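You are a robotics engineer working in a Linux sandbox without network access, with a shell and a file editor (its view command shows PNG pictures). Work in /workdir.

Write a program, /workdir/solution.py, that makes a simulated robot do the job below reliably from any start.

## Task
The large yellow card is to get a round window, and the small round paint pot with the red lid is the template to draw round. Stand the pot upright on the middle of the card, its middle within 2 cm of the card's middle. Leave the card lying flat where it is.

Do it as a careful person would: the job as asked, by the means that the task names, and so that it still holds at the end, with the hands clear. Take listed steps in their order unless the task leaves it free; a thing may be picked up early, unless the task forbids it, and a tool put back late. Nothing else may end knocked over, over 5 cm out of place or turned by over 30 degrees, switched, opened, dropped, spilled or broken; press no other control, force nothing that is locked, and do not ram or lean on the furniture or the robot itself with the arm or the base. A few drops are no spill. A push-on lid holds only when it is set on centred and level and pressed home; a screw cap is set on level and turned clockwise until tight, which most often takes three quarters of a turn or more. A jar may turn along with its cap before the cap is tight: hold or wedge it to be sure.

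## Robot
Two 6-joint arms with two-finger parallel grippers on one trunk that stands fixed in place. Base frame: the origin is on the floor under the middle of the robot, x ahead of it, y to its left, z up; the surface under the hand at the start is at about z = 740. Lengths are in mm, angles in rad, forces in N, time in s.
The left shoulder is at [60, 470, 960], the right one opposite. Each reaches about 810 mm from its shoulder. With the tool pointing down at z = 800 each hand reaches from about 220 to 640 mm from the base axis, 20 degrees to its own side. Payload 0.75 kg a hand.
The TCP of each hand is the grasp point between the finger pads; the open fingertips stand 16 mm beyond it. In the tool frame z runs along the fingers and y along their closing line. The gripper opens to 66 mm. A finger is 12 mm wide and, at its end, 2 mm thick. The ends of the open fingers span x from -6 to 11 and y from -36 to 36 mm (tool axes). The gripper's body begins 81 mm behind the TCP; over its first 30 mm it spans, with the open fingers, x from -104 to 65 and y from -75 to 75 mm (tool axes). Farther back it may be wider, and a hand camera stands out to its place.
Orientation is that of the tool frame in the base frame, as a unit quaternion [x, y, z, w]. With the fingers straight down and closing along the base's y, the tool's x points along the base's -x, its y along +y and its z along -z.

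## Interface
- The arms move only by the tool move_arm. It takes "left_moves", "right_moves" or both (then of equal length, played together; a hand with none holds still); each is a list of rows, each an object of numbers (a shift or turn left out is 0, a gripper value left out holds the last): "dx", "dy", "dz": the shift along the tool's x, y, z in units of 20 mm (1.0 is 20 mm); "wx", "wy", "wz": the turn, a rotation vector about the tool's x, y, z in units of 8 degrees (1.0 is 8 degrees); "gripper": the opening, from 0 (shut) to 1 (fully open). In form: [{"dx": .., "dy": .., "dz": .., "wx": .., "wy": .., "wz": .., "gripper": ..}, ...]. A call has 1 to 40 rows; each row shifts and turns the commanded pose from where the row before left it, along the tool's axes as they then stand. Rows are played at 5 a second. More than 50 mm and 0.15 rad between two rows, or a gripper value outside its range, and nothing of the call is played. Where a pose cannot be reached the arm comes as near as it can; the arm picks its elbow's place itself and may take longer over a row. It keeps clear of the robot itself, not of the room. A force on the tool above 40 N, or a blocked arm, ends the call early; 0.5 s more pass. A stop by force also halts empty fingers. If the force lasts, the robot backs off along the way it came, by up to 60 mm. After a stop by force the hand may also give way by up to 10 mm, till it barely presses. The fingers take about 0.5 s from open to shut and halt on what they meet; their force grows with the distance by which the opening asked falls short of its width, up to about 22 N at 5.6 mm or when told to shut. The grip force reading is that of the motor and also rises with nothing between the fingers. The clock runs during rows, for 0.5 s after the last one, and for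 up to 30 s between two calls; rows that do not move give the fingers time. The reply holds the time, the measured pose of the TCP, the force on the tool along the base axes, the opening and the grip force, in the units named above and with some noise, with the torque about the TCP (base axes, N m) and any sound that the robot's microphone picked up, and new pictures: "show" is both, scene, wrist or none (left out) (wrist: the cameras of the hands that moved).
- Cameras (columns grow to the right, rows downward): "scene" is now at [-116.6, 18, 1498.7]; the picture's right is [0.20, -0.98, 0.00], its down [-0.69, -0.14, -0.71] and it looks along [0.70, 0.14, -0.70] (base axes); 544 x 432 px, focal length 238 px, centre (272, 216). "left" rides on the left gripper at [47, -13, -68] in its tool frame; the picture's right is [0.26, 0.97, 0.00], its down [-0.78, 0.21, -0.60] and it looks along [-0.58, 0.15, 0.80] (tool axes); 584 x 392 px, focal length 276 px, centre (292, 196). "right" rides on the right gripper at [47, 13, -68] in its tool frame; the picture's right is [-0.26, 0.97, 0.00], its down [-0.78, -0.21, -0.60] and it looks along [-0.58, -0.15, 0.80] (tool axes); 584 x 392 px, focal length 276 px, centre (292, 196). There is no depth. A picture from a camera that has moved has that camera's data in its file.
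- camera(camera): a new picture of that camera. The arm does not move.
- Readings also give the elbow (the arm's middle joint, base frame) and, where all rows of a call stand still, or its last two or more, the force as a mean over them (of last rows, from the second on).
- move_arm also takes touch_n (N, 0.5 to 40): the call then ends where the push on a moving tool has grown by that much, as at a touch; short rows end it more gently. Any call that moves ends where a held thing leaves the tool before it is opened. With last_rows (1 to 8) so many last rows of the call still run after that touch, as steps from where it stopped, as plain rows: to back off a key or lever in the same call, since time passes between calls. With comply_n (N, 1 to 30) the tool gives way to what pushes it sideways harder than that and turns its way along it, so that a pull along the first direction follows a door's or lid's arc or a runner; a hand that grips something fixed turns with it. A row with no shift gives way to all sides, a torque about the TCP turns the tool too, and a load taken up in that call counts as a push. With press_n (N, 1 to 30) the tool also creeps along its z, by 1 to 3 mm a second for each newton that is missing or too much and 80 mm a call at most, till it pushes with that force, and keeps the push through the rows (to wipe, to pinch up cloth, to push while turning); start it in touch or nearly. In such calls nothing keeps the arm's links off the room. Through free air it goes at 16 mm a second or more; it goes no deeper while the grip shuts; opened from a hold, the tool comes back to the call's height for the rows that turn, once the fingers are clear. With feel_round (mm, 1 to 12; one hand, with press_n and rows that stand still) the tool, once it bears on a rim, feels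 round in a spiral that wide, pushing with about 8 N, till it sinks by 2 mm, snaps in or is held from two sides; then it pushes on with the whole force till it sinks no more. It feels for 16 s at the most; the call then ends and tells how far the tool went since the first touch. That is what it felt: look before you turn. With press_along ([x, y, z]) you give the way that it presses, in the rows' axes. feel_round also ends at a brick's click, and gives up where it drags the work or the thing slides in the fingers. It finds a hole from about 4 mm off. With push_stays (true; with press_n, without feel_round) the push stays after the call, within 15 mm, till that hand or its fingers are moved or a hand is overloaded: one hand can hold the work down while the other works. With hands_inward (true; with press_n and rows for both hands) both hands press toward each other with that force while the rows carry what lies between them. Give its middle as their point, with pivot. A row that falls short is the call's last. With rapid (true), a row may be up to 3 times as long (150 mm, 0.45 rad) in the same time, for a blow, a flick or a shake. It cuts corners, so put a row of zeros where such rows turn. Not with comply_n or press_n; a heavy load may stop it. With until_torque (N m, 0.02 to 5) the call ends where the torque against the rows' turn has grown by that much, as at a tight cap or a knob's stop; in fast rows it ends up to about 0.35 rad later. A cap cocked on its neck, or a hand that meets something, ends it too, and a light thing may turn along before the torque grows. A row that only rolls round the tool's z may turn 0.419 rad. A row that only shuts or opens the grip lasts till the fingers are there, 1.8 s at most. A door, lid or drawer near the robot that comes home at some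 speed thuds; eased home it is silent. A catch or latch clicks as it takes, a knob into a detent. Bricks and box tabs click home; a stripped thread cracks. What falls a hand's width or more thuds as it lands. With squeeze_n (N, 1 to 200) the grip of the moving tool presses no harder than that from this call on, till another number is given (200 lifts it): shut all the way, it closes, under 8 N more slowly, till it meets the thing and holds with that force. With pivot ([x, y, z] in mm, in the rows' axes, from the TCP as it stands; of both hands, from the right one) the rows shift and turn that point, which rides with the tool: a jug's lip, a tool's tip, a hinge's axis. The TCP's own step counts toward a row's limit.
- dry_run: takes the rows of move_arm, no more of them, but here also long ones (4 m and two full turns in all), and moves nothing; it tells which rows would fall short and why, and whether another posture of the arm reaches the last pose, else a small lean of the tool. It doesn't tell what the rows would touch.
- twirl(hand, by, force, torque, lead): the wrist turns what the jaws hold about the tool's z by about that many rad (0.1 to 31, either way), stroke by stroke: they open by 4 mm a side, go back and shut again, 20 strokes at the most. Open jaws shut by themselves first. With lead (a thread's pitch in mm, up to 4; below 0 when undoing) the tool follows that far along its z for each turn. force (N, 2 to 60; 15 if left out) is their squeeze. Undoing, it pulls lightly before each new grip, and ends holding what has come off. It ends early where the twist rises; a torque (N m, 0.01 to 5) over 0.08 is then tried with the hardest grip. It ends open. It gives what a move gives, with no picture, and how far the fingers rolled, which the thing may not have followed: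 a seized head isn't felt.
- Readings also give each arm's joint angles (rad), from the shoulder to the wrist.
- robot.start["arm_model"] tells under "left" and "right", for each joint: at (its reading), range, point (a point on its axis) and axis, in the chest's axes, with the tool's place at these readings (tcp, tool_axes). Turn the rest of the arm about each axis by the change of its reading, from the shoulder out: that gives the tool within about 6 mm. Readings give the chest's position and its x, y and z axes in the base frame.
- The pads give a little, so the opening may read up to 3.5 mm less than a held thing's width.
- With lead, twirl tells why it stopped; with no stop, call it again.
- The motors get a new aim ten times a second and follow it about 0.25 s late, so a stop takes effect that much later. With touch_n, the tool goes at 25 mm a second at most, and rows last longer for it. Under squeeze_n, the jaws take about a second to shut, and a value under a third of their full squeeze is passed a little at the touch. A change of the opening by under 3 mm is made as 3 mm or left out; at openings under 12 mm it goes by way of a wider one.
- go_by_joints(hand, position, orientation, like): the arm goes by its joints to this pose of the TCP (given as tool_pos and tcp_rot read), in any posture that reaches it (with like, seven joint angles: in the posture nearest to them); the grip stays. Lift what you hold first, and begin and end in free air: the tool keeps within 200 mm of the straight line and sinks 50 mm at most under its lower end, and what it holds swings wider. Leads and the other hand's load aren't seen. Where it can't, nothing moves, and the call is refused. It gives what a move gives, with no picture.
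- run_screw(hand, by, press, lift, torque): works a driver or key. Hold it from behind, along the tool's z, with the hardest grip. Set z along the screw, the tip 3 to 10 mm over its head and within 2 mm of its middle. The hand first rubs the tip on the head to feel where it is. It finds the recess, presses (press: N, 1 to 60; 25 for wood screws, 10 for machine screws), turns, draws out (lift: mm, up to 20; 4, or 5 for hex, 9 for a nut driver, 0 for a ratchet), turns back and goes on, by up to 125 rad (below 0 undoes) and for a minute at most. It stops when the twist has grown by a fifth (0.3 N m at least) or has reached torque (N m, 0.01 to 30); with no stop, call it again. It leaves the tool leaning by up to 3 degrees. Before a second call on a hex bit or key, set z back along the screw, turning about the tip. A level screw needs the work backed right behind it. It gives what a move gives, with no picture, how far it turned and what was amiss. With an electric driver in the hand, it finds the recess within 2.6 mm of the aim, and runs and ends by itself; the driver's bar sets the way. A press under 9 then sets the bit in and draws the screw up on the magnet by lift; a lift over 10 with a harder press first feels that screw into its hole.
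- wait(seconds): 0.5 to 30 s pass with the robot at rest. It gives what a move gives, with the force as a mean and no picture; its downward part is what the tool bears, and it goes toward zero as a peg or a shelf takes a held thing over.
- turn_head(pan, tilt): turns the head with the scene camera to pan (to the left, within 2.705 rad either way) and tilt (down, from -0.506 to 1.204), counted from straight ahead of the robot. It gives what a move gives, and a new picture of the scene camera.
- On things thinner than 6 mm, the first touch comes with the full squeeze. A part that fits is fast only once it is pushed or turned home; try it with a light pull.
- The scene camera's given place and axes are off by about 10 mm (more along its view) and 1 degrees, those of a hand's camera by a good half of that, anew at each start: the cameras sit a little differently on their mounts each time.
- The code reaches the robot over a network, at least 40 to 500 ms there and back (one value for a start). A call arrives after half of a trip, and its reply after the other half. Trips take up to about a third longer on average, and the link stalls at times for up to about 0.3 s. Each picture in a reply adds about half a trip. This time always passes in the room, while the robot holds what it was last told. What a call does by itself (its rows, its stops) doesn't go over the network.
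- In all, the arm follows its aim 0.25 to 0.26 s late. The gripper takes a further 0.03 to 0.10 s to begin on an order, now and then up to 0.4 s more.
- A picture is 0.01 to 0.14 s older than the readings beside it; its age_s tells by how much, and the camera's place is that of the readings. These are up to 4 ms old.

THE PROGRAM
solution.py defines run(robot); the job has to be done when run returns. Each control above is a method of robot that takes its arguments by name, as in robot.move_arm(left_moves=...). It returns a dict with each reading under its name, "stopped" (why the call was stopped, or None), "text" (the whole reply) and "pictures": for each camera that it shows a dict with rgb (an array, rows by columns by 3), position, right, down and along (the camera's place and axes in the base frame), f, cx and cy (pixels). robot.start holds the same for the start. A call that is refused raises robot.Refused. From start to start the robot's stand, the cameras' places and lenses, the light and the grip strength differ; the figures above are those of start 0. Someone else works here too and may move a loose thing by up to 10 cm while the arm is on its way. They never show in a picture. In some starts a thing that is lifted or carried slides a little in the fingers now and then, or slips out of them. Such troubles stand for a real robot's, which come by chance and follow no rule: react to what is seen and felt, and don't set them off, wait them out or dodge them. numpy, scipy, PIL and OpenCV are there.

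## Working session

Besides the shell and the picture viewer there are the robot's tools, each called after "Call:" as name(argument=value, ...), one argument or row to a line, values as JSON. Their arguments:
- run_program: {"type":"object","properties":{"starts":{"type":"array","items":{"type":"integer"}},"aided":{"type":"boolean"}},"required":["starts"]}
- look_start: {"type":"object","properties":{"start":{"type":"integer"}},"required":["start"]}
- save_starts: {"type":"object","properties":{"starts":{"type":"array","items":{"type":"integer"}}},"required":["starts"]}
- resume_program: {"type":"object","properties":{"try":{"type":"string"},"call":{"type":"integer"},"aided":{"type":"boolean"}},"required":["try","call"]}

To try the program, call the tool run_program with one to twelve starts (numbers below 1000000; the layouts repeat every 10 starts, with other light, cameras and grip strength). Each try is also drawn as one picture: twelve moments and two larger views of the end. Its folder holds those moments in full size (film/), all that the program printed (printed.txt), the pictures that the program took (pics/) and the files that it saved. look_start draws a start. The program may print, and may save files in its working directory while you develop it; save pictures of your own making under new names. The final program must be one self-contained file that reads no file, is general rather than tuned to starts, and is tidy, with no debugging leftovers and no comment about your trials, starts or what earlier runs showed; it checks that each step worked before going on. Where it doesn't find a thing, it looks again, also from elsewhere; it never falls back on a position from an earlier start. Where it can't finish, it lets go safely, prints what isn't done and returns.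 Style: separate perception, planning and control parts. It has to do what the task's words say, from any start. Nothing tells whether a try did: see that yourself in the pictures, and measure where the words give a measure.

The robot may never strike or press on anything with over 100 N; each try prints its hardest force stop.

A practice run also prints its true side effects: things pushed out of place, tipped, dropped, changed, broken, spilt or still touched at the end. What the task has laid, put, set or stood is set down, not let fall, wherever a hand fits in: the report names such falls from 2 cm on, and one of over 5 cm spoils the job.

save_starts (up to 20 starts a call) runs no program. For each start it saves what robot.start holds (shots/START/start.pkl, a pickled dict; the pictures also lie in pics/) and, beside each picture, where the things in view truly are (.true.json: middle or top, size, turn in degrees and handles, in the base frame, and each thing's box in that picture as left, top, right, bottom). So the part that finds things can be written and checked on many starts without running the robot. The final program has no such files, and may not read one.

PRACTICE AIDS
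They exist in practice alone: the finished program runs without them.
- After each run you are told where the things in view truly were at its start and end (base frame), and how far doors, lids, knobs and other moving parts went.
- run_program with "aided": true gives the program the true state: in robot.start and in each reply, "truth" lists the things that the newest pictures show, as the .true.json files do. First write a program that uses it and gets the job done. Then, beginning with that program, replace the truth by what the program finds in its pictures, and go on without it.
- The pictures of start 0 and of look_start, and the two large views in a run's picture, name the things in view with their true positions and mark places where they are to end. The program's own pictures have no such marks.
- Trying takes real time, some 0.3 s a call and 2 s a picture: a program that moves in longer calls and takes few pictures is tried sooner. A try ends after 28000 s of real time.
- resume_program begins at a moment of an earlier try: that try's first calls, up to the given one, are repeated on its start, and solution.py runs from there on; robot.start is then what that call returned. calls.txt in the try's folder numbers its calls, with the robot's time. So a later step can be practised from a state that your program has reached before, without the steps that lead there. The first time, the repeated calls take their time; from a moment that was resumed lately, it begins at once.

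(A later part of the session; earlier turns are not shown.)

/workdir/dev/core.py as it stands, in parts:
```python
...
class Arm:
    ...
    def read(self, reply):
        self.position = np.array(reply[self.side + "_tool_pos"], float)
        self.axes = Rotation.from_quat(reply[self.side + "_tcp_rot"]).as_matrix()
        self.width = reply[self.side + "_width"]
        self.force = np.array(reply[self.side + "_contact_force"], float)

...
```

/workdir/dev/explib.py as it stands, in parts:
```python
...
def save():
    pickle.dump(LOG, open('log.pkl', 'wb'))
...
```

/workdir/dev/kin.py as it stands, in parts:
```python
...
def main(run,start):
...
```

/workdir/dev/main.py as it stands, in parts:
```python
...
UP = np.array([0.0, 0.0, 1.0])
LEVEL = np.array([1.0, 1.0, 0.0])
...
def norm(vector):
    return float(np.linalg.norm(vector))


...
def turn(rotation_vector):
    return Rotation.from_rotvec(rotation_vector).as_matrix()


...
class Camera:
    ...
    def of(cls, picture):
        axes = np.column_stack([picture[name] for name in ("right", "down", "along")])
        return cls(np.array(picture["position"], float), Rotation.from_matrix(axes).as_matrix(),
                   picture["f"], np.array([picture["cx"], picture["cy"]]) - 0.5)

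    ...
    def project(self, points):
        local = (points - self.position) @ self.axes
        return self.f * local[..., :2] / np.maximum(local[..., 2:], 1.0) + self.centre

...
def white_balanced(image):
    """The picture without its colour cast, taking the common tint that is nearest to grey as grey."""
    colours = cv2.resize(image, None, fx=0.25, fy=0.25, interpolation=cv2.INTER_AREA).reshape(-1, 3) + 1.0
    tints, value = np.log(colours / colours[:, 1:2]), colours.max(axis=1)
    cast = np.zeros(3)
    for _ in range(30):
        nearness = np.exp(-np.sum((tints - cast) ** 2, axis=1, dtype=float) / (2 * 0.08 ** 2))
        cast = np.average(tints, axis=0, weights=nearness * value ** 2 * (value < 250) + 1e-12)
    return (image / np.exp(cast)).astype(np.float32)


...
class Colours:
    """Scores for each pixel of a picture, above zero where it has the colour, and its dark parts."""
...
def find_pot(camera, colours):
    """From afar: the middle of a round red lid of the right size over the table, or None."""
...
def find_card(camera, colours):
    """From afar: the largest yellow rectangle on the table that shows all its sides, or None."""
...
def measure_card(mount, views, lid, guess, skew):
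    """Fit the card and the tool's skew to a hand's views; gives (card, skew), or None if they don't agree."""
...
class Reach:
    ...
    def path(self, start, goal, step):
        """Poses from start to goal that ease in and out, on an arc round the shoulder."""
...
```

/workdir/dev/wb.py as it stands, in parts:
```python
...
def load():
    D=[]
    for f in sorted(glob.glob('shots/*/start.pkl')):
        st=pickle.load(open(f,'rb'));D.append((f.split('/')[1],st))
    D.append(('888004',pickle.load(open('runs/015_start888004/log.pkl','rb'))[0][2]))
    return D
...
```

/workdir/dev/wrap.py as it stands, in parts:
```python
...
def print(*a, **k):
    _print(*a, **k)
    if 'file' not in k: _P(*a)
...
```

```bash
cd /workdir; sed -n 520,870p dev/main.py; cat dev/reg3.py
```

```text
        first, last = cylindrical(start.position), cylindrical(goal.position)
        rotation = Rotation.from_matrix(start.axes.T @ goal.axes).as_rotvec()
        length = norm((last - first) * [1, max(first[0], last[0]), 1])
        count = int(np.clip(np.ceil(1.5 * max(length / step, norm(rotation) / 0.13)), 1, 36))
        poses = []
        for time in np.arange(1, count + 1) / count:
            share = time ** 2 * (3 - 2 * time)
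            radius, azimuth, z = first + share * (last - first)
            poses.append(Pose(self.shoulder + [radius * np.cos(azimuth), radius * np.sin(azimuth), z],
                              start.axes @ turn(share * rotation)))
        return poses


def rows_through(poses):
    """The rows of move_arm that lead from the first pose through the others."""
    rows = []
    for before, after in zip(poses, poses[1:]):
        shift = before.axes.T @ (after.position - before.position) / 20
        twist = Rotation.from_matrix(before.axes.T @ after.axes).as_rotvec(degrees=True) / 8
        rows.append(dict(zip(("dx", "dy", "dz", "wx", "wy", "wz"), map(float, [*shift, *twist]))))
    return rows


# --------------------------------------------------------------------------------- control

class Setback(Exception):
    """A step didn't work out."""


class Arm:
    """One soft arm: the pose that it was told (aim), the pose that it reads, and its camera."""

    def __init__(self, robot, side):
        self.robot, self.side = robot, side
        self.reach = Reach(robot.start, side)
        self._read(robot.start)
        self.aim = self.pose
        self.droop = 0.03  # how far the shoulder hangs back while it lifts; learnt on the way
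        picture = robot.start["pictures"][side]
        self.given_mount = Camera.of(picture).carried_by(self.pose.inverse())
        self.open_images = [picture["rgb"]]
        self.mount = None

    def _read(self, reply):
        self.pose = Pose(np.array(reply[self.side + "_tool_pos"], float),
                         Rotation.from_quat(reply[self.side + "_tcp_rot"]).as_matrix())
        self.width = reply[self.side + "_width"]

    def _play(self, rows, **options):
        reply = self.robot.move_arm(**{self.side + "_moves": rows}, **options)
        self._read(reply)
        cut_short = reply["stopped"] or ("out of reach" if "out of reach" in reply["text"] else None)
        if cut_short:
            self.aim = self.pose
            raise Setback(f"the {self.side} arm's move was cut short ({cut_short})")
        return reply

    def _follow(self, waypoints, step):
        poses = [self.aim]
        for waypoint, pace in zip(waypoints, [40] * (len(waypoints) - 1) + [step]):
            poses += self.reach.path(poses[-1], waypoint, pace)
        self._play(rows_through(poses))
        self.aim = poses[-1]

    def go(self, goal, step=40):
        """Move to a pose, making up for the friction that holds the joints back."""
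        reach = self.reach
        lifts = reach.shoulder_pitch(goal) > reach.shoulder_pitch(self.pose) + 0.005
        lead = np.clip((self.aim.position - self.pose.position) @ reach.sideways(self.pose.position), -5, 5)
        self._follow([reach.raised(pose.shifted(lead * reach.sideways(pose.position)), self.droop * lifts)
                      for pose in (self.pose, goal)], step)
        if lifts:
            self.droop = np.clip(reach.shoulder_pitch(self.aim) - reach.shoulder_pitch(self.pose), 0.01, 0.07)

    def nudge(self, shift):
        self._follow([self.aim.shifted(shift)], 20)

    def trim(self, position, slack, axes=np.eye(3)):
        """Nudge the aim till the reading is within the slack of the position along each of the axes."""
        for _ in range(4):
            miss = axes.T @ (position - self.pose.position)
            miss[np.abs(miss) < slack] = 0
            if not miss.any() or norm(self.aim.position + axes @ miss - self.pose.position) > 50:
                return
            self.nudge(axes @ miss)

    def rise(self, height, step=15):
        """Move up, till the readings show the height gained."""
        goal = self.reach.within_reach(self.pose.shifted(height * UP), sink=0)
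        self.go(goal, step)
        for _ in range(4):
            missing = goal.position[2] - self.pose.position[2]
            if missing < 6:
                return
            self.nudge(min(missing, 20) * UP)
        raise Setback("the hand doesn't rise")

    def touch_down(self, expected_z):
        """Sink in small steps till the hand stops following, then take the push off."""
        heights = [self.pose.position[2]]
        while self.aim.position[2] > expected_z - 35:
            self.nudge(-3.5 * UP)
            heights.append(self.pose.position[2])
            stalled = len(heights) > 2 and heights[-3] - heights[-1] < 1.8
            if stalled and (heights[-1] < expected_z + 6 or heights[-1] - self.aim.position[2] > 10):
                self.nudge(8 * UP)
                return
        raise Setback("the pot doesn't meet anything to stand on")

    def grip(self, opening):
        self._play([{"gripper": opening}] * 2)

    def holds_pot(self):
        return 2 * LID_RADIUS - 12 < self.width < 2 * LID_RADIUS + 1

    def picture(self):
        picture = self._play([{"dx": 0.0}], show="wrist")["pictures"][self.side]
        if self.width > 65:
            self.open_images.append(picture["rgb"])
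        return picture

    def look(self):
        return HandView(Colours(self.picture()["rgb"]), self.pose)


# --------------------------------------------------------------------------------- the job

PARKING = np.array([300.0, 370.0, 1020.0])  # for the left hand; mirrored for the right
WIDE_PARKING = np.array([290.0, 600.0, 1020.0])
OVERLOOKS = (np.array([320.0, 120.0, 1050.0]), np.array([300.0, 220.0, 1050.0]), np.array([300.0, 30.0, 1050.0]))
FINGERS_DOWN = np.diag([-1.0, 1.0, -1.0])
HEAD_TILT = 0.85
WELL_CENTRED = 12.0
CENTRED_ENOUGH = 17.0  # the task's 20 mm, less what the camera may be off
ROUNDS = 8


class Job:
    def __init__(self, robot):
        self.robot = robot
        self.arms = [Arm(robot, side) for side in ("left", "right")]
        self.lean = self.roll = 0.0
        self.skew = np.eye(3)
        self.lid = None  # in the tool frame, while it is held
        self.standing_z = None  # of the lid, as the arm read it at the grasp

    def do(self):
        """Look, move the pot and look again, till it is seen to stand on the middle."""
        seen_upright, placings, trouble = False, 0, "the pot was not moved"
        for rounds_left in reversed(range(ROUNDS + 1)):
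            try:
                pot, card = self.survey()
                offset = norm((card.centre - pot) * LEVEL)
                centred = offset < (WELL_CENTRED if placings < 2 and rounds_left > 1 else CENTRED_ENOUGH)
                if centred and seen_upright:
                    return f"Done: the pot stands upright on the card, {offset:.0f} mm from its middle."
                trouble = f"the pot is {offset:.0f} mm from the middle of the card"
                if rounds_left:
                    seen_upright = False
                    self.choose_arm(pot, card)
                    sighting = self.inspect(pot)
                    if not centred:
                        self.transfer(sighting, self.card_from_pot(card, pot))
                        placings += 1
                    seen_upright = True
            except (Setback, self.robot.Refused) as setback:
                trouble = str(setback)
                print(f"Setback: {trouble}.")
                if not self.let_go():
                    break
        return f"Not done: the pot isn't seen standing on the middle of the card; {trouble}."

    def park(self, arm, place):
        place = place * arm.reach.mirror
        if norm(arm.pose.position - place) > 40:
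            arm.go(Pose(place, FINGERS_DOWN))

    def views(self):
        """Pictures of the table: from the head with the hands aside, then from the hands."""
        for place, pans in ((PARKING, (0.0,)), (WIDE_PARKING, (0.0, 0.5, -0.5))):
            for arm in self.arms:
                self.park(arm, place)
            for pan in pans:
                yield self.robot.turn_head(pan=pan, tilt=HEAD_TILT)["pictures"]["scene"]
        for arm in self.arms:
            for place in OVERLOOKS:
                self.park(arm, place)
                yield arm.picture()
            self.park(arm, PARKING)

    def survey(self):
        """The lid's middle and the card, both from one picture so that its errors cancel."""
        for picture in self.views():
            camera, colours = Camera.of(picture), Colours(picture["rgb"])
            pot, card = find_pot(camera, colours), find_card(camera, colours)
            if pot is not None and card is not None:
                return pot, card
        raise Setback("no picture shows both the standing pot and the card")

    def choose_arm(self, pot, card):
        points = [pot, card.centre + LID_ABOVE_FOOT * UP]
        self.arm = min(self.arms, key=lambda arm: arm.reach.stretch(points, LEANS[-1]))
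        for arm in self.arms:
            if arm is not self.arm:
                self.park(arm, PARKING)

    def inspect(self, lid_centre):
        """Look at the pot from a hand's length away; it has to stand upright near that place."""
        arm = self.arm
        arm.go(arm.reach.looking_pose(lid_centre))
        view = arm.look()
        arm.mount = arm.mount or calibrate_mount(arm.given_mount, arm.open_images)
        if arm.mount is None:
            raise Setback("the hand's camera doesn't make out the fingertips")
        sighting = sight_pot(arm.mount, view)
        if sighting is None or norm((sighting.centre - lid_centre) * LEVEL) > 65:
            raise Setback("the hand's camera doesn't see the pot standing where it was")
        return sighting

    def card_from_pot(self, card, pot):
        """The card as it lies from the pot's lid, the mark that both the head and the hand see."""
        picture = self.robot.camera(camera="scene")["pictures"]["scene"]
        pot_now = find_pot(Camera.of(picture), Colours(picture["rgb"]))
        if pot_now is not None and 12 < norm(pot_now - pot) < 120:
            pot = pot_now
        return card.shifted(-pot)

    def transfer(self, sighting, card_from_pot):
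        reach = self.arm.reach
        self.lean = reach.lean_for([sighting.centre, sighting.centre + card_from_pot.centre * LEVEL])
        self.roll = reach.levelling_roll(sighting.centre, self.lean, sighting.skew)
        sighting = self.close_in(sighting)
        self.pick_up(sighting)
        self.set_down(self.carry_over(card_from_pot.shifted(sighting.centre)))
        self.inspect(self.release())

    def pose_with_lid_at(self, point, lid_in_tool, heading_point=None):
        axes = self.arm.reach.hand_axes(point if heading_point is None else heading_point, self.lean, self.roll)
        return Pose(point - axes @ self.skew @ lid_in_tool, axes)

    def close_in(self, sighting):
        """Bring the open fingers round the lid, looking and correcting at each stop."""
        arm, first_seen = self.arm, sighting.centre
        for stage in APPROACH:
            wanted = LID_IN_GRIP + stage.standoff * UP
            for tried in range(4):
                self.skew = sighting.skew
                goal = self.pose_with_lid_at(sighting.centre, wanted, first_seen)
                if not tried:
                    arm.go(goal, step=20)
                arm.trim(goal.position, stage.slack, goal.axes)
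                sighting = sight_pot(arm.mount, arm.look(), sighting)
                if sighting is None or np.any(np.abs(sighting.in_tool - wanted) > stage.safe):
                    raise Setback("the pot isn't before the fingers any more")
                if np.all(np.abs(sighting.in_tool - wanted) < stage.aligned):
                    break
            else:
                raise Setback("the fingers don't line up with the pot")
        return sighting

    def pick_up(self, sighting):
        self.lid = Lid(sighting.in_tool * [1, 0, 1], (self.arm.pose.axes @ self.skew).T @ UP)
        self.standing_z = sighting.centre[2]
        self.arm.grip(0.0)
        self.check_hold()
        self.arm.rise(CARRY_HEIGHT, step=10)

    def check_hold(self):
        """Make sure that the pot is still held and hangs straight; gives the hand's view."""
        view = self.arm.look()
        if not self.arm.holds_pot():
            raise Setback("the pot isn't in the fingers")
        self.lid = sight_held_lid(self.arm.mount, view, self.lid) or self.lid
        if angle_between(view.pose.axes @ self.skew @ self.lid.axis, UP) > 0.3:
            raise Setback("the pot hangs askew in the fingers")
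        return view

    def held_lid_centre(self):
        return self.arm.pose.skewed(self.skew).point(self.lid.centre)

    def holding_pose(self, point, clearance):
        """The pose that holds the pot's foot at that clearance over a point of the table."""
        lid_centre = point * LEVEL + (self.standing_z + clearance) * UP
        return self.arm.reach.within_reach(self.pose_with_lid_at(lid_centre, self.lid.centre), clearance + 12)

    def carry_over(self, card):
        """Carry the pot over the card, measuring the card on the way; gives the card's middle."""
        arm = self.arm
        self.check_hold()
        views = []
        way = (card.centre - self.held_lid_centre()) * LEVEL
        if norm(way) > 150:
            arm.go(self.holding_pose(card.centre - 110 * unit(way), CARRY_HEIGHT), step=20)
            views.append(self.check_hold())
        for _ in range(3):
            arm.go(self.holding_pose(card.centre - 6 * arm.reach.outward(card.centre), CARRY_HEIGHT), step=20)
            views.append(self.check_hold())
            card, self.skew = measure_card(arm.mount, views, self.lid, card, self.skew) or (card, self.skew)
            if norm((card.centre - self.held_lid_centre()) * LEVEL) < 25:
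                break
        return card.centre

    def set_down(self, point):
        """Line up over the point while well clear of the card, then go straight down."""
        arm = self.arm
        arm.trim(self.holding_pose(point, CARRY_HEIGHT).position, (3, 3, np.inf))
        arm.nudge(-np.clip(self.held_lid_centre()[2] - self.standing_z - 16, 0, 20) * UP)
        self.check_hold()
        arm.touch_down(self.holding_pose(point, 0).position[2])

    def release(self):
        """Open the fingers and lift them clear of the pot; gives where its lid was left."""
        lid_centre = self.held_lid_centre()
        self.arm.grip(1.0)
        if self.arm.width < 2 * LID_RADIUS + 6:
            self.arm.grip(1.0)
        self.lid = None
        self.arm.rise(55)
        return lid_centre

    def let_go(self):
        """After a setback: stand a held pot down where it is and get the hand open and clear; tells if it is."""
        arm = self.arm
        for tried in range(4):
            try:
                if tried:
                    arm.nudge(-10 * arm.reach.outward(arm.pose.position))
                if self.lid is not None and arm.holds_pot():
                    arm.touch_down(self.holding_pose(self.held_lid_centre(), 0).position[2])
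                    self.release()
                self.lid = None
                clearance = TABLE_Z + 130 - arm.pose.position[2]
                if clearance > 10:
                    arm.rise(clearance)
                arm.grip(1.0)
                return True
            except (Setback, self.robot.Refused) as setback:
                print(f"Setback while letting go: {setback}.")
        return False


def run(robot):
    print(Job(robot).do())
# stress regression: python3 dev/reg3.py MODULE "r,b,gain" runs...
import sys,pickle,glob,os,importlib
os.environ['OMP_NUM_THREADS']='1';os.environ['OPENBLAS_NUM_THREADS']='1'
sys.path.insert(0,'dev')
M=importlib.import_module(sys.argv[1]);globals().update(vars(M));__name__='__main__'
from multiprocessing import Pool
np.set_printoptions(precision=1,suppress=True,linewidth=200)
r_,b_,g_=map(float,sys.argv[2].split(','));G=np.exp([r_,0,b_])*g_
def cast(rgb): return np.clip(rgb*G,0,255).astype(np.uint8)
def one(f):
    log=pickle.load(open(f,'rb'));name=f[5:-8]
    class Rb: start=log[0][2]
    L=Arm(Rb,'left');out={}
    L.mount=calibrate_mount(L.given_mount,[cast(r['pictures']['left']['rgb']) for n,k,r in log if 'left' in (r.get('pictures') or {}) and r.get('left_width',0)>65][:2])
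    out[name,0,'mount']=L.mount and L.mount.position
    if L.mount is None: return out
    s=None;lid=None;views=[];way=None;card=None
    for i,(n,kw,r) in enumerate(log[:50]):
        P=r.get('pictures') or {}
        if n=='turn_head':
            c,col=Camera.of(P['scene']),Colours(cast(P['scene']['rgb']));p,k=find_pot(c,col),find_card(c,col)
            out[name,i,'scene']=None if p is None or k is None else k.centre-p
            if way is None and p is not None and k is not None: way=k.shifted(-p)
        if i and 'left' in P:
            L._read(r)
            if L.pose.position[2]>1000: continue
            v=HandView(Colours(cast(P['left']['rgb'])),L.pose)
            if L.width>60:
                if L.pose.position[2]>870: s=None
                s=sight_pot(L.mount,v,s);out[name,i,'open']=s and s.in_tool
                if s: lid=Lid(s.in_tool*[1,0,1],(L.pose.axes@s.skew).T@UP);last=s
            elif L.holds_pot() and lid:
                l=sight_held_lid(L.mount,v,lid);out[name,i,'held']=l and l.centre;lid=l or lid
                if way and card is None and norm(L.pose.position-last.centre)>80:
                    views.append(v)
                    if len(views)==2:
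                        card=way.shifted(last.centre);m=measure_card(L.mount,views,lid,card,last.skew)
                        out[name,i,'card']=m and (m[0].centre-v.pose.skewed(m[1]).point(lid.centre))*LEVEL
    return out
res={}
for o in Pool(os.cpu_count()).map(one,sorted(sum([glob.glob(f'runs/{a}*/log.pkl') for a in sys.argv[3:]],[]))): res.update(o)
B='dev/reg3_base.pkl'
if not os.path.exists(B): pickle.dump(res,open(B,'wb'))
base=pickle.load(open(B,'rb'))
print(sys.argv[1:3])
for kind in('mount','scene','open','held','card'):
    K=[k for k in res if k[2]==kind];d=sorted([(round(norm(res[k]-base[k]),1),k[0][4:],k[1]) for k in K if res[k] is not None and base.get(k) is not None])[::-1]
    none=[(k[0][4:],k[1]) for k in K if res[k] is None]
    print('  ',kind,len(K),'None',len(none),none[:4],'diff',d[:3])
```

```bash
cd /workdir; cat dev/wb2.py; nproc; python3 - <<'E'
from PIL import Image
import glob
ids=[888004,5047,5032,5097,5004,5092,5071,5024]
ims=[]
for i in ids:
    g=sorted(glob.glob(f'shots/{i}/pics/*left.png')) or sorted(glob.glob(f'runs/*start{i}/pics/*left.png'))
    ims.append(Image.open(g[min(2,len(g)-1)]).convert('RGB').resize((438,294)))
W=Image.new('RGB',(438*4,294*2))
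for k,im in enumerate(ims): W.paste(im,(438*(k%4),294*(k//4)))
W.save('dev/z.png')
E
```

```text
import sys,pickle,glob
sys.path.insert(0,'dev')
from wb import *
def est(rgb,p,bw=.08):
    col=cv2.resize(rgb.astype(np.float32),None,fx=.25,fy=.25,interpolation=cv2.INTER_AREA).reshape(-1,3)+1
    v=col.max(1);return mode(chroma(col),[0,0],bw,(v**p)*(v<250))
logs=[(f,pickle.load(open(f,'rb'))) for f in sorted(glob.glob('runs/00[7-9]*/log.pkl')+glob.glob('runs/015*/log.pkl'))]
D=load()
for p in(0,1,2,3):
    d=[]
    for f,log in logs:
        e=[est(r['pictures']['left']['rgb'],p) for n,k,r in log if 'left' in (r.get('pictures') or {})]
        d+=list(np.array(e[1:])-e[0])
    d=np.array(d);print(p,'later-start mean',d.mean(0),'sd',d.std(0),'range',d.min(0),d.max(0),'888004',e[0],e[1],e[2])
    E=np.array([est(st['pictures'][c]['rgb'],p) for n,st in D for c in('left','right')]);print('   hands',np.median(E,0),E.std(0),E.min(0),E.max(0))
    E=np.array([est(st['pictures'][c]['rgb'],p) for n,st in D for c in('scene',)]);print('   head',np.median(E,0),E.std(0),E.min(0),E.max(0))
2
```

View /workdir/dev/z.png

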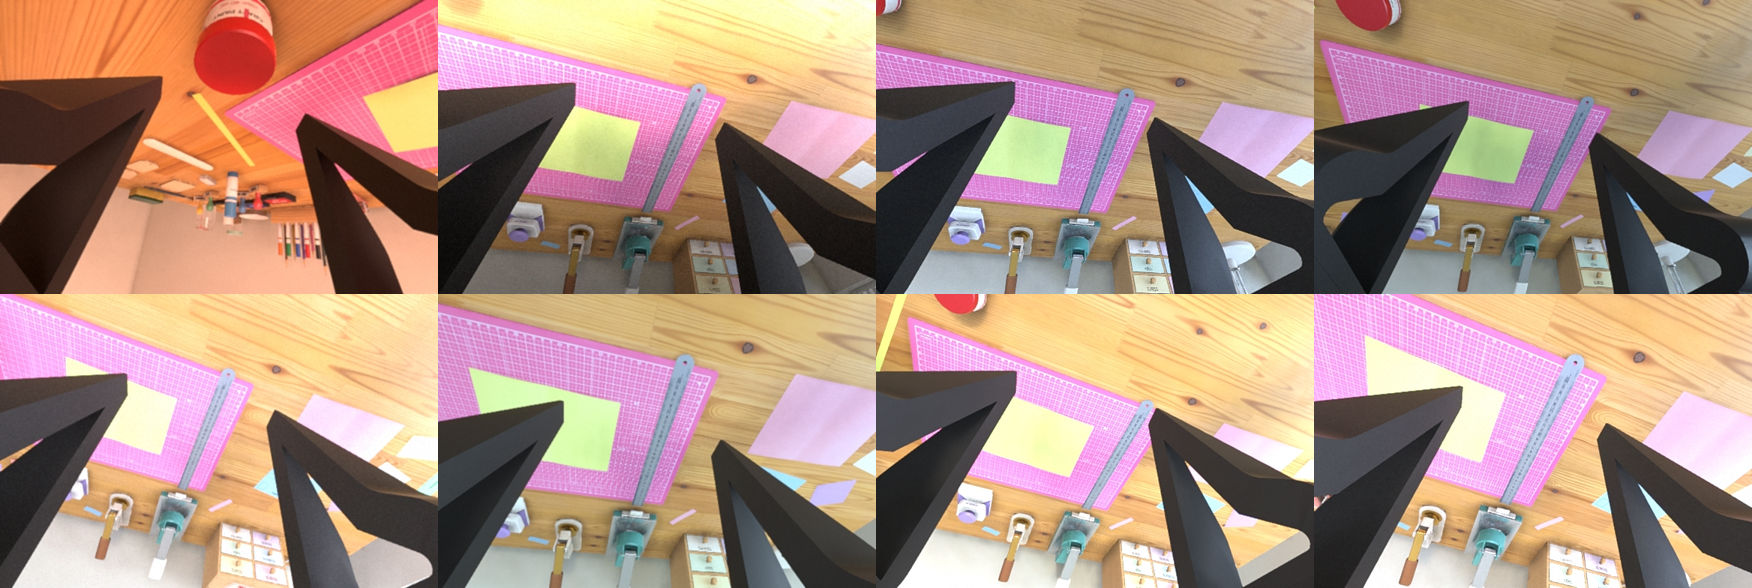

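```bash
cd /workdir; cat dev/wb.py | head -30; cat > dev/wb3.py <<'E'
import sys,pickle,glob
sys.path.insert(0,'dev')
from wb import *
np.set_printoptions(precision=2,suppress=True,linewidth=200)
def est(image,mode):
    colours = cv2.resize(image, None, fx=0.25, fy=0.25, interpolation=cv2.INTER_AREA).reshape(-1, 3) + 1.0
    tints, value = np.log(colours / colours[:, 1:2]), colours.max(axis=1)
    cast = np.zeros(3) if mode==0 else np.median(tints[value<=np.percentile(value,mode)],axis=0)
    c0=cast
    for _ in range(30):
        nearness = np.exp(-np.sum((tints - cast) ** 2, axis=1, dtype=float) / (2 * 0.08 ** 2))
        cast = np.average(tints, axis=0, weights=nearness * value ** 2 * (value < 250) + 1e-12)
    return np.r_[cast[::2],c0[::2]]
logs=[(f,pickle.load(open(f,'rb'))) for f in sorted(glob.glob('runs/00[8]*/log.pkl')+glob.glob('runs/015*/log.pkl'))]
H=[r['pictures']['left']['rgb'] for f,log in logs for n,k,r in log[:40] if 'left' in (r.get('pictures') or {})][::2]
S=[r['pictures']['scene']['rgb'] for f,log in logs for n,k,r in log[:60] if n=='turn_head']
print(len(H),len(S))
for name,P in(('hand',H),('head',S)):
  for mode in(0,10,25):
    base=np.array([est(p.astype(np.float32),mode) for p in P])
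    print(name,mode,'base med',np.median(base,0),'min',base.min(0),'max',base.max(0))
    for c in((.3,-.2),(-.2,.2),(-.1,.1),(.2,.2),(-.2,-.2)):
        e=np.array([est(np.clip(p*np.exp([c[0],0,c[1]]),0,255).astype(np.float32),mode) for p in P])
        d=np.abs(e[:,:2]-base[:,:2]-c).max(1);print('     ',c,'>0.08:',(d>.08).sum(),'max %.2f'%d.max())
E
python3 dev/wb3.py
```

```text
import sys,pickle,glob
sys.path.insert(0,'dev')
from main import *
np.set_printoptions(precision=3,suppress=True,linewidth=200)
def chroma(c): return np.stack([np.log(c[...,0]/c[...,1]),np.log(c[...,2]/c[...,1])],-1)
def mode(ch,start,bw,w=1):
    m=np.array(start,float)
    for _ in range(30):
        k=w*np.exp(-((ch-m)**2).sum(1)/(2*bw**2));m=k@ch/max(k.sum(),1e-30)
    return m
def load():
    D=[]
    for f in sorted(glob.glob('shots/*/start.pkl')):
        st=pickle.load(open(f,'rb'));D.append((f.split('/')[1],st))
    D.append(('888004',pickle.load(open('runs/015_start888004/log.pkl','rb'))[0][2]))
    return D
if __name__=='__main__':
    D=load()
    for cams in (('left','right'),('scene',)):
        R=[];N=[]
        for n,st in D:
            for cam in cams:
                p=st['pictures'][cam];im=cv2.resize(p['rgb'].astype(np.float32),None,fx=.25,fy=.25,interpolation=cv2.INTER_AREA)+1
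                c=Camera.of(p);yy,xx=np.mgrid[:im.shape[0],:im.shape[1]];P=c.on_level(np.column_stack([xx.ravel()*4+1.5,yy.ravel()*4+1.5]),740)
                col=im.reshape(-1,3);ch=chroma(col);v=col.max(1);hi=np.percentile(v,80)
                bright=(v>0.55*hi);ok=bright&(v<250)
                table=mode(ch[bright&(P[:,0]<950)&(P[:,0]>300)],[.3,-.5],.1);mat=mode(ch[bright],[.5,.3],.1)
                far=ok&(P[:,0]>1150)
                wall=mode(ch[far],[0,0],.08) if far.sum()>10 else np.full(2,np.nan)
                dark=mode(ch[~bright&(v>20)],[0,0],.08)
64 26
hand 0 base med [ 0.01 -0.02  0.    0.  ] min [-0.03 -0.22  0.    0.  ] max [0.35 0.04 0.   0.  ]
      (0.3, -0.2) >0.08: 3 max 0.42
      (-0.2, 0.2) >0.08: 35 max 0.43
      (-0.1, 0.1) >0.08: 0 max 0.01
      (0.2, 0.2) >0.08: 7 max 0.47
      (-0.2, -0.2) >0.08: 12 max 0.51
hand 10 base med [ 0.01 -0.02  0.15 -0.07] min [-0.03 -0.63  0.01 -0.45] max [0.59 0.04 0.6  0.06]
      (0.3, -0.2) >0.08: 4 max 0.22
      (-0.2, 0.2) >0.08: 0 max 0.02
      (-0.1, 0.1) >0.08: 0 max 0.02
      (0.2, 0.2) >0.08: 0 max 0.07
      (-0.2, -0.2) >0.08: 0 max 0.02
hand 25 base med [ 0.01 -0.02  0.12 -0.02] min [-0.03 -0.22  0.02 -0.29] max [0.35 0.04 0.55 0.07]
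      (0.3, -0.2) >0.08: 4 max 0.19
      (-0.2, 0.2) >0.08: 0 max 0.02
      (-0.1, 0.1) >0.08: 0 max 0.01
      (0.2, 0.2) >0.08: 2 max 0.16
      (-0.2, -0.2) >0.08: 0 max 0.01
head 0 base med [ 0.01 -0.02  0.    0.  ] min [-0.02 -0.06  0.    0.  ] max [0.05 0.04 0.   0.  ]
      (0.3, -0.2) >0.08: 0 max 0.01
      (-0.2, 0.2) >0.08: 2 max 0.42
      (-0.1, 0.1) >0.08: 0 max 0.00
      (0.2, 0.2) >0.08: 0 max 0.01
      (-0.2, -0.2) >0.08: 0 max 0.00
head 10 base med [ 0.01 -0.02 -0.    0.05] min [-0.02 -0.06 -0.04  0.01] max [0.05 0.04 0.04 0.11]
      (0.3, -0.2) >0.08: 0 max 0.01
      (-0.2, 0.2) >0.08: 0 max 0.01
      (-0.1, 0.1) >0.08: 0 max 0.00
      (0.2, 0.2) >0.08: 0 max 0.01
      (-0.2, -0.2) >0.08: 0 max 0.00
head 25 base med [ 0.01 -0.02 -0.02  0.07] min [-0.02 -0.06 -0.05  0.03] max [0.05 0.04 0.03 0.13]
      (0.3, -0.2) >0.08: 0 max 0.01
      (-0.2, 0.2) >0.08: 0 max 0.01
      (-0.1, 0.1) >0.08: 0 max 0.00
      (0.2, 0.2) >0.08: 0 max 0.01
      (-0.2, -0.2) >0.08: 0 max 0.00
```

```bash
cd /workdir; python3 - <<'E'
s=open('dev/main.py').read()
s=s.replace('''    """The picture without its colour cast, taking the common tint that is nearest to grey as grey."""''','''    """The picture without its colour cast. Grey is the common tint nearest to that of the dark parts."""''')
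s=s.replace('''    cast = np.zeros(3)
''','''    cast = np.median(tints[value <= np.percentile(value, 25)], axis=0)
''')
open('dev/main.py','w').write(s)
E
time python3 dev/reg3.py main "0,0,1" 007 008 009 015;python3 dev/reg3.py main "-0.2,0.2,1" 007 008 009
```

```text
['main', '0,0,1']
   mount 26 None 0 [] diff [(0.0, 'start909', 0), (0.0, 'start9', 0), (0.0, 'start898', 0)]
   scene 58 None 0 [] diff [(0.5, 'start343', 44), (0.5, 'start2021', 43), (0.5, 'start2021', 3)]
   open 169 None 0 [] diff [(1.7, 'start1010', 19), (1.5, 'start9', 38), (1.4, 'start343', 42)]
   held 125 None 0 [] diff [(2.2, 'start0', 29), (1.6, 'start1010', 21), (0.9, 'start343', 31)]
   card 25 None 0 [] diff [(2.0, 'start898', 26), (1.4, 'start7', 24), (1.4, 'start11', 25)]
['main', '-0.2,0.2,1']
   mount 25 None 0 [] diff [(0.1, 'start343', 0), (0.1, 'start2021', 0), (0.1, 'start11', 0)]
   scene 53 None 0 [] diff [(0.5, 'start343', 44), (0.5, 'start2021', 43), (0.5, 'start2021', 3)]
   open 159 None 0 [] diff [(1.4, 'start9', 38), (1.2, 'start1010', 41), (1.2, 'start1010', 5)]
   held 125 None 0 [] diff [(4.5, 'start1010', 28), (1.6, 'start1010', 21), (1.2, 'start10', 28)]
   card 25 None 0 [] diff [(4.1, 'start1010', 28), (1.4, 'start454', 25), (1.3, 'start7', 24)]
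real	0m43.298s
user	1m18.897s
sys	0m2.030s
```

```bash
cd /workdir; python3 dev/reg3.py main "0.3,-0.2,0.85" 007 008 009;python3 dev/reg3.py main "-0.15,-0.15,1" 007 008 009;python3 dev/reg3.py main "0.15,0.15,1" 007 008 009; python3 dev/reg3.py main "0,0,1.2" 007 008 009
```

```text
['main', '0.3,-0.2,0.85']
   mount 25 None 0 [] diff [(0.3, 'start787', 0), (0.2, 'start343', 0), (0.2, 'start2021', 0)]
   scene 53 None 0 [] diff [(0.8, 'start454', 40), (0.7, 'start343', 44), (0.7, 'start2021', 43)]
   open 159 None 0 [] diff [(1.6, 'start0', 20), (1.4, 'start1010', 5), (1.3, 'start9', 38)]
   held 125 None 0 [] diff [(4.7, 'start0', 29), (2.5, 'start1010', 30), (2.2, 'start1010', 28)]
   card 25 None 0 [] diff [(4.3, 'start0', 29), (2.3, 'start898', 26), (1.5, 'start7', 24)]
['main', '-0.15,-0.15,1']
   mount 25 None 0 [] diff [(0.1, 'start787', 0), (0.1, 'start343', 0), (0.1, 'start10', 0)]
   scene 53 None 0 [] diff [(0.5, 'start343', 44), (0.5, 'start2021', 43), (0.5, 'start2021', 3)]
   open 159 None 0 [] diff [(1.7, 'start1010', 19), (1.3, 'start9', 38), (1.3, 'start1010', 5)]
   held 125 None 0 [] diff [(1.6, 'start10', 24), (1.5, 'start676', 27), (1.5, 'start1010', 21)]
   card 25 None 0 [] diff [(1.5, 'start2021', 28), (1.4, 'start7', 24), (1.3, 'start11', 25)]
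['main', '0.15,0.15,1']
   mount 25 None 0 [] diff [(0.5, 'start787', 0), (0.4, 'start343', 0), (0.3, 'start2021', 0)]
   scene 53 None 0 [] diff [(0.9, 'start454', 40), (0.7, 'start343', 44), (0.7, 'start2021', 43)]
   open 159 None 0 [] diff [(1.3, 'start9', 38), (1.2, 'start898', 5), (1.2, 'start1010', 41)]
   held 125 None 0 [] diff [(1.9, 'start1010', 28), (1.3, 'start0', 31), (1.1, 'start11', 27)]
   card 25 None 0 [] diff [(1.2, 'start1010', 28), (1.1, 'start454', 25), (1.0, 'start898', 26)]
['main', '0,0,1.2']
   mount 25 None 0 [] diff [(0.9, 'start787', 0), (0.6, 'start454', 0), (0.4, 'start343', 0)]
   scene 53 None 0 [] diff [(1.0, 'start343', 44), (0.9, 'start2021', 43), (0.8, 'start454', 40)]
   open 159 None 0 [] diff [(1.7, 'start1010', 19), (1.6, 'start9', 38), (1.5, 'start898', 5)]
   held 125 None 0 [] diff [(1.7, 'start1010', 21), (1.6, 'start0', 29), (1.4, 'start787', 16)]
   card 25 None 1 [('start121', 29)] diff [(4.3, 'start343', 28), (2.3, 'start909', 26), (1.7, 'start787', 23)]
```

```bash
cd /workdir; ls shots/5000 shots/5000/pics; cat shots/5000/pics/*scene.true.json | head -c 1500
```

```text
shots/5000:
pics
start.pkl

shots/5000/pics:
000_left.json
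000_left.png
000_left.true.json
000_right.json
000_right.png
000_right.true.json
000_scene.json
000_scene.png
000_scene.true.json
{"time_s": 0.0, "things": [{"name": "paint pot", "centre": [430.0, 10.0, 760.0], "size": [48.0, 48.0, 40.0], "yaw": -90.0, "tilt": 0, "foot_top_z": [740.0, 780.0], "box": [228, 196, 241, 203]}, {"name": "perforated card", "centre": [643.0, 146.0, 744.0], "corners": [[722.0, 243.0, 742.0], [572.0, 249.0, 742.0], [564.0, 49.0, 742.0], [714.0, 43.0, 742.0]], "top_z": 745.0, "own_corners": [[572.0, 249.0, 742.0], [564.0, 49.0, 742.0], [714.0, 43.0, 742.0], [722.0, 243.0, 742.0]], "lies_open": 1.0, "box": [173, 150, 222, 180]}, {"name": "paint pot lid", "centre": [430.0, 10.0, 776.0], "size": [53.0, 53.0, 12.0], "yaw": -90.0, "tilt": 0, "foot_top_z": [770.0, 782.0], "box": [226, 187, 240, 199]}, {"name": "steel ruler", "centre": [651.0, 321.0, 742.0], "size": [335.0, 25.0, 1.0], "yaw": 179.0, "tilt": 0, "foot_top_z": [742.0, 743.0], "box": [150, 142, 162, 200]}, {"name": "cutting mat", "centre": [650.0, 150.0, 741.0], "size": [450.0, 310.0, 2.0], "yaw": -90.0, "tilt": 0, "foot_top_z": [740.0, 742.0], "box": [140, 134, 253, 200]}, {"name": "paper strip", "centre": [550.0, -114.0, 740.0], "corners": [[649.0, -151.0, 740.0], [456.0, -69.0, 740.0], [452.0, -78.0, 740.0], [645.0, -160.0, 740.0]], "top_z": 740.0, "own_corners": [[452.0, -78.0, 740.0], [645.0, -160.0, 740.0], [649.0, -151.0, 740.0], [456.0, -69.0, 740.0]], "lies_open": 1.0, "box": [253, 159, 265, 191]}, {"name": "paper folding stick", "centre": [535.0, -225.0, 743.0], "size": [150.0, 25.0, 7.0], "yaw": -4.0, "tilt": 3, "
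```

```bash
cd /workdir; cat > dev/t9.py <<'E'
import sys,pickle,glob,json,os
os.environ['OMP_NUM_THREADS']='1';os.environ['OPENBLAS_NUM_THREADS']='1'
sys.path.insert(0,'dev')
from main import *
from multiprocessing import Pool
np.set_printoptions(precision=1,suppress=True,linewidth=200)
def one(f):
    st=pickle.load(open(f,'rb'));d=os.path.dirname(f);out=[]
    T={}
    for c in('scene','left','right'):
        for t in json.load(open(f'{d}/pics/000_{c}.true.json'))['things']: T[t['name']]=t
    for c in('scene','left','right'):
        p=st['pictures'][c];cam,col=Camera.of(p),Colours(p['rgb'])
        pot,card=find_pot(cam,col),find_card(cam,col)
        tp,tc=np.array(T['paint pot lid']['centre']),np.array(T['perforated card']['centre'])
        out.append((d[6:],c,None if pot is None else norm((pot-tp)*LEVEL),None if card is None else norm((card.centre-tc)*LEVEL),None if pot is None or card is None else norm((card.centre-pot-tc+tp)*LEVEL)))
    return out
R=sum(Pool(2).map(one,sorted(glob.glob('shots/*/start.pkl'))),[])
for c in('scene','left','right'):
    for k,n in((2,'pot'),(3,'card'),(4,'rel')):
        v=sorted([(round(r[k],1),r[0]) for r in R if r[1]==c and r[k] is not None])[::-1]
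        print(c,n,len(v),'median',np.median([x[0] for x in v]) if v else None,v[:6])
E
python3 dev/t9.py
```

```text
scene pot 120 median 14.7 [(34.5, '5077'), (33.6, '5076'), (33.0, '0'), (32.9, '14'), (32.1, '5093'), (30.4, '5004')]
scene card 112 median 30.75 [(476.3, '0'), (473.8, '5076'), (470.9, '5060'), (467.3, '5026'), (467.0, '5032'), (465.8, '5031')]
scene rel 112 median 8.8 [(455.4, '5007'), (455.3, '7'), (454.8, '5076'), (453.4, '5027'), (453.4, '15'), (453.4, '11')]
left pot 81 median 19.0 [(45.6, '5050'), (42.2, '5010'), (39.5, '5044'), (39.4, '10'), (38.9, '5084'), (37.0, '4')]
left card 27 median 30.4 [(476.7, '5087'), (465.8, '5092'), (452.9, '5001'), (443.5, '5051'), (443.4, '5074'), (433.4, '5024')]
left rel 17 median 11.2 [(20.3, '6'), (18.9, '5036'), (18.7, '5020'), (18.2, '5029'), (16.0, '16'), (14.3, '5052')]
right pot 92 median 14.4 [(41.9, '5071'), (38.0, '5041'), (36.5, '5088'), (35.1, '1'), (34.1, '5031'), (33.4, '5091')]
right card 0 median None []
right rel 0 median None []
```

```bash
cd /workdir; cat > dev/t10.py <<'E'
import sys,pickle,glob,json,os
sys.path.insert(0,'dev')
from main import *
from PIL import Image
ims=[]
for a in sys.argv[1:]:
    n,c=a.split(':');p=pickle.load(open(f'shots/{n}/start.pkl','rb'))['pictures'][c]
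    cam,col=Camera.of(p),Colours(p['rgb']);card=find_card(cam,col);print(a,card)
    im=cv2.resize(np.ascontiguousarray(p['rgb']),(544,432));k=np.array([544,432])/p['rgb'].shape[1::-1]
    m=cv2.resize(((col.yellow>0)*255).astype(np.uint8),(544,432))
    if card:
        P=card.centre+np.array([[1,1,0],[1,-1,0],[-1,-1,0],[-1,1,0]])*np.append(card.size/2,0)@turn(card.yaw*UP).T
        cv2.polylines(im,[(cam.project(P)*k).astype(np.int32)],True,(0,0,255),1)
    ims.append(np.vstack([im,np.dstack([m]*3)]))
Image.fromarray(np.hstack(ims)).save('dev/z.png')
E
python3 dev/t10.py 0:scene 5007:scene 5087:left; python3 - <<'E'
import json
for t in json.load(open('/workdir/shots/0/pics/000_scene.true.json'))['things']: print(t['name'],t['centre'],t.get('size'))
E
```

```text
0:scene Card(centre=array([674.88830843, 126.70691216, 740.        ]), yaw=np.float64(1.54635822991317), size=array([202.0791484 , 155.69663362]))
5007:scene Card(centre=array([572.18181206, 131.30359368, 740.        ]), yaw=np.float64(1.5177333743822712), size=array([193.53423414, 144.93838876]))
5087:left Card(centre=array([608.32892513, 122.01455448, 740.        ]), yaw=np.float64(1.549984484397795), size=array([214.28824345, 156.67880275]))
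paint pot [430.0, 10.0, 760.0] [48.0, 48.0, 40.0]
perforated card [643.0, 146.0, 744.0] None
paint pot lid [430.0, 10.0, 776.0] [53.0, 53.0, 12.0]
paper strip [550.0, -114.0, 740.0] None
paper folding stick [535.0, -225.0, 743.0] [150.0, 25.0, 7.0]
steel ruler [651.0, 321.0, 742.0] [335.0, 25.0, 1.0]
cutting mat [650.0, 150.0, 741.0] [450.0, 310.0, 2.0]
glue stick cap [655.0, -215.0, 816.0] [24.0, 24.0, 27.0]
wooden gift tag [515.0, -350.0, 741.0] [80.0, 45.0, 3.0]
glue stick [655.0, -215.0, 778.0] [23.0, 23.0, 77.0]
eraser [650.0, -290.0, 745.0] [50.0, 20.0, 11.0]
perforated card [545.0, 585.0, 742.0] None
wooden gift tag [510.0, -445.0, 741.0] [80.0, 45.0, 3.0]
```

View /workdir/dev/z.png

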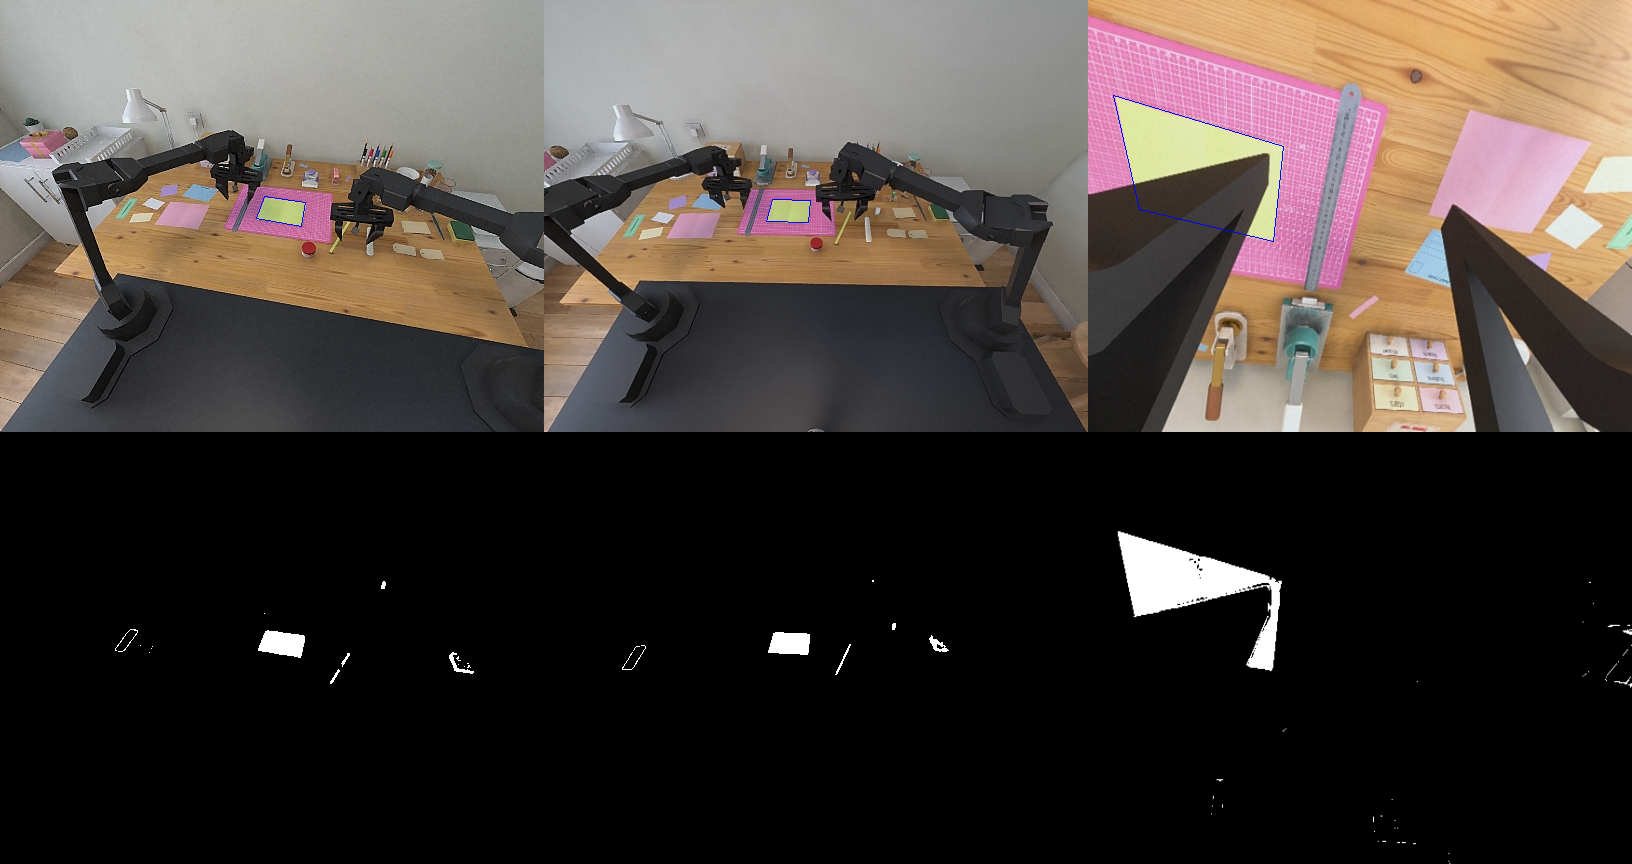

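```bash
cd /workdir; sed -i "s/\['things'\]: T\[t\['name'\]\]=t/['things']:\n            if abs(t['centre'][1])<300: T[t['name']]=t/" dev/t9.py; python3 dev/t9.py
```

```text
scene pot 120 median 14.7 [(34.5, '5077'), (33.6, '5076'), (33.0, '0'), (32.9, '14'), (32.1, '5093'), (30.4, '5004')]
scene card 112 median 18.55 [(53.7, '5077'), (43.1, '5093'), (42.9, '5033'), (42.3, '14'), (40.8, '5076'), (38.5, '5004')]
scene rel 112 median 5.300000000000001 [(19.2, '5077'), (13.9, '5089'), (13.8, '5033'), (13.2, '5024'), (12.6, '5093'), (11.4, '5087')]
left pot 81 median 19.0 [(45.6, '5050'), (42.2, '5010'), (39.5, '5044'), (39.4, '10'), (38.9, '5084'), (37.0, '4')]
left card 27 median 20.2 [(42.8, '5093'), (36.3, '16'), (35.9, '6'), (35.3, '5066'), (33.6, '5036'), (30.4, '5048')]
left rel 17 median 11.2 [(20.3, '6'), (18.9, '5036'), (18.7, '5020'), (18.2, '5029'), (16.0, '16'), (14.3, '5052')]
right pot 92 median 14.4 [(41.9, '5071'), (38.0, '5041'), (36.5, '5088'), (35.1, '1'), (34.1, '5031'), (33.4, '5091')]
right card 0 median None []
right rel 0 median None []
```

```bash
cd /workdir; python3 - <<'E'
s=open('dev/main.py').read()
old='''            card, self.skew = measure_card(arm.mount, views, self.lid, card, self.skew) or (card, self.skew)
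'''
new='''            if norm(way) > SHORT_WAY:
                card, self.skew = measure_card(arm.mount, views, self.lid, card, self.skew) or (card, self.skew)
'''
assert old in s
s=s.replace(old,new)
s=s.replace('''ROUNDS = 8
''','''SHORT_WAY = 40.0  # up to this far, the head camera measures the way better than the hand's
ROUNDS = 8
''')
open('dev/main.py','w').write(s)
E
awk 'length>120' dev/main.py; cat dev/wrap.py; cat dev/main.py dev/wrap.py > solution.py
```

```text
import pickle as _pk
np.set_printoptions(precision=1, suppress=True, linewidth=200)
_S = {}
def _truth():
    for n, kw, r in reversed(_S['log']):
        if r.get('pictures'):
            t = r.get('truth') or []
            l = [o for o in t if o['name'] == 'paint pot lid']
            return (l[0]['centre'], l[0]['tilt']) if l else None
class _Spy:
    def __init__(s, robot):
        s._r = robot; s.start = robot.start; s.Refused = robot.Refused; s.log = _S['log'] = [('start', {}, dict(robot.start))]
    def __getattr__(s, n):
        f = getattr(s._r, n)
        def g(**kw):
            rep = f(**kw); s.log.append((n, kw, dict(rep)))
            side = 'right' if 'right_moves' in kw and 'left_moves' not in kw else 'left'
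            if side + '_tool_pos' in rep:
                _P('   #%d %s t=%.1f' % (len(s.log)-1, n, rep['clock']), side[0], rep[side+'_tool_pos'], 'F', rep[side+'_contact_force'], 'w', rep[side+'_width'], rep.get('stopped') or '')
            return rep
        return g
_F = open('trace.txt', 'w')
def _P(*a): print(*a, file=_F, flush=True)
_print = print
def print(*a, **k):
    _print(*a, **k)
    if 'file' not in k: _P(*a)
def _trace(name, fmt):
    f = globals()[name]
    def g(*a, **k):
        r = f(*a, **k); _P(name, 'NONE' if r is None else fmt(r, a), 'truth', _truth()); return r
    globals()[name] = g
_trace('sight_pot', lambda r, a: (f'{r.in_tool} base {r.centre} skew {np.degrees(Rotation.from_matrix(r.skew).as_rotvec())}'))
_trace('sight_held_lid', lambda r, a: f'{r.centre} axis {np.degrees(a[1].pose.axes @ r.axis)[:2]}')
_trace('measure_card', lambda r, a: f'{r[0].centre} {r[0].size} moved {r[0].centre-a[3].centre} card-lid {r[0].centre-a[1][-1].pose.skewed(r[1]).point(a[2].centre)}')
_trace('find_pot', lambda r, a: f'{r}')
_trace('find_card', lambda r, a: f'{r.centre} {r.size}')
_trace('calibrate_mount', lambda r, a: f'{r.position-a[0].position}')
_run = run
def run(robot):
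    spy = _Spy(robot)
    try: _run(spy)
    finally: _pk.dump(spy.log, open('log.pkl', 'wb'))
```

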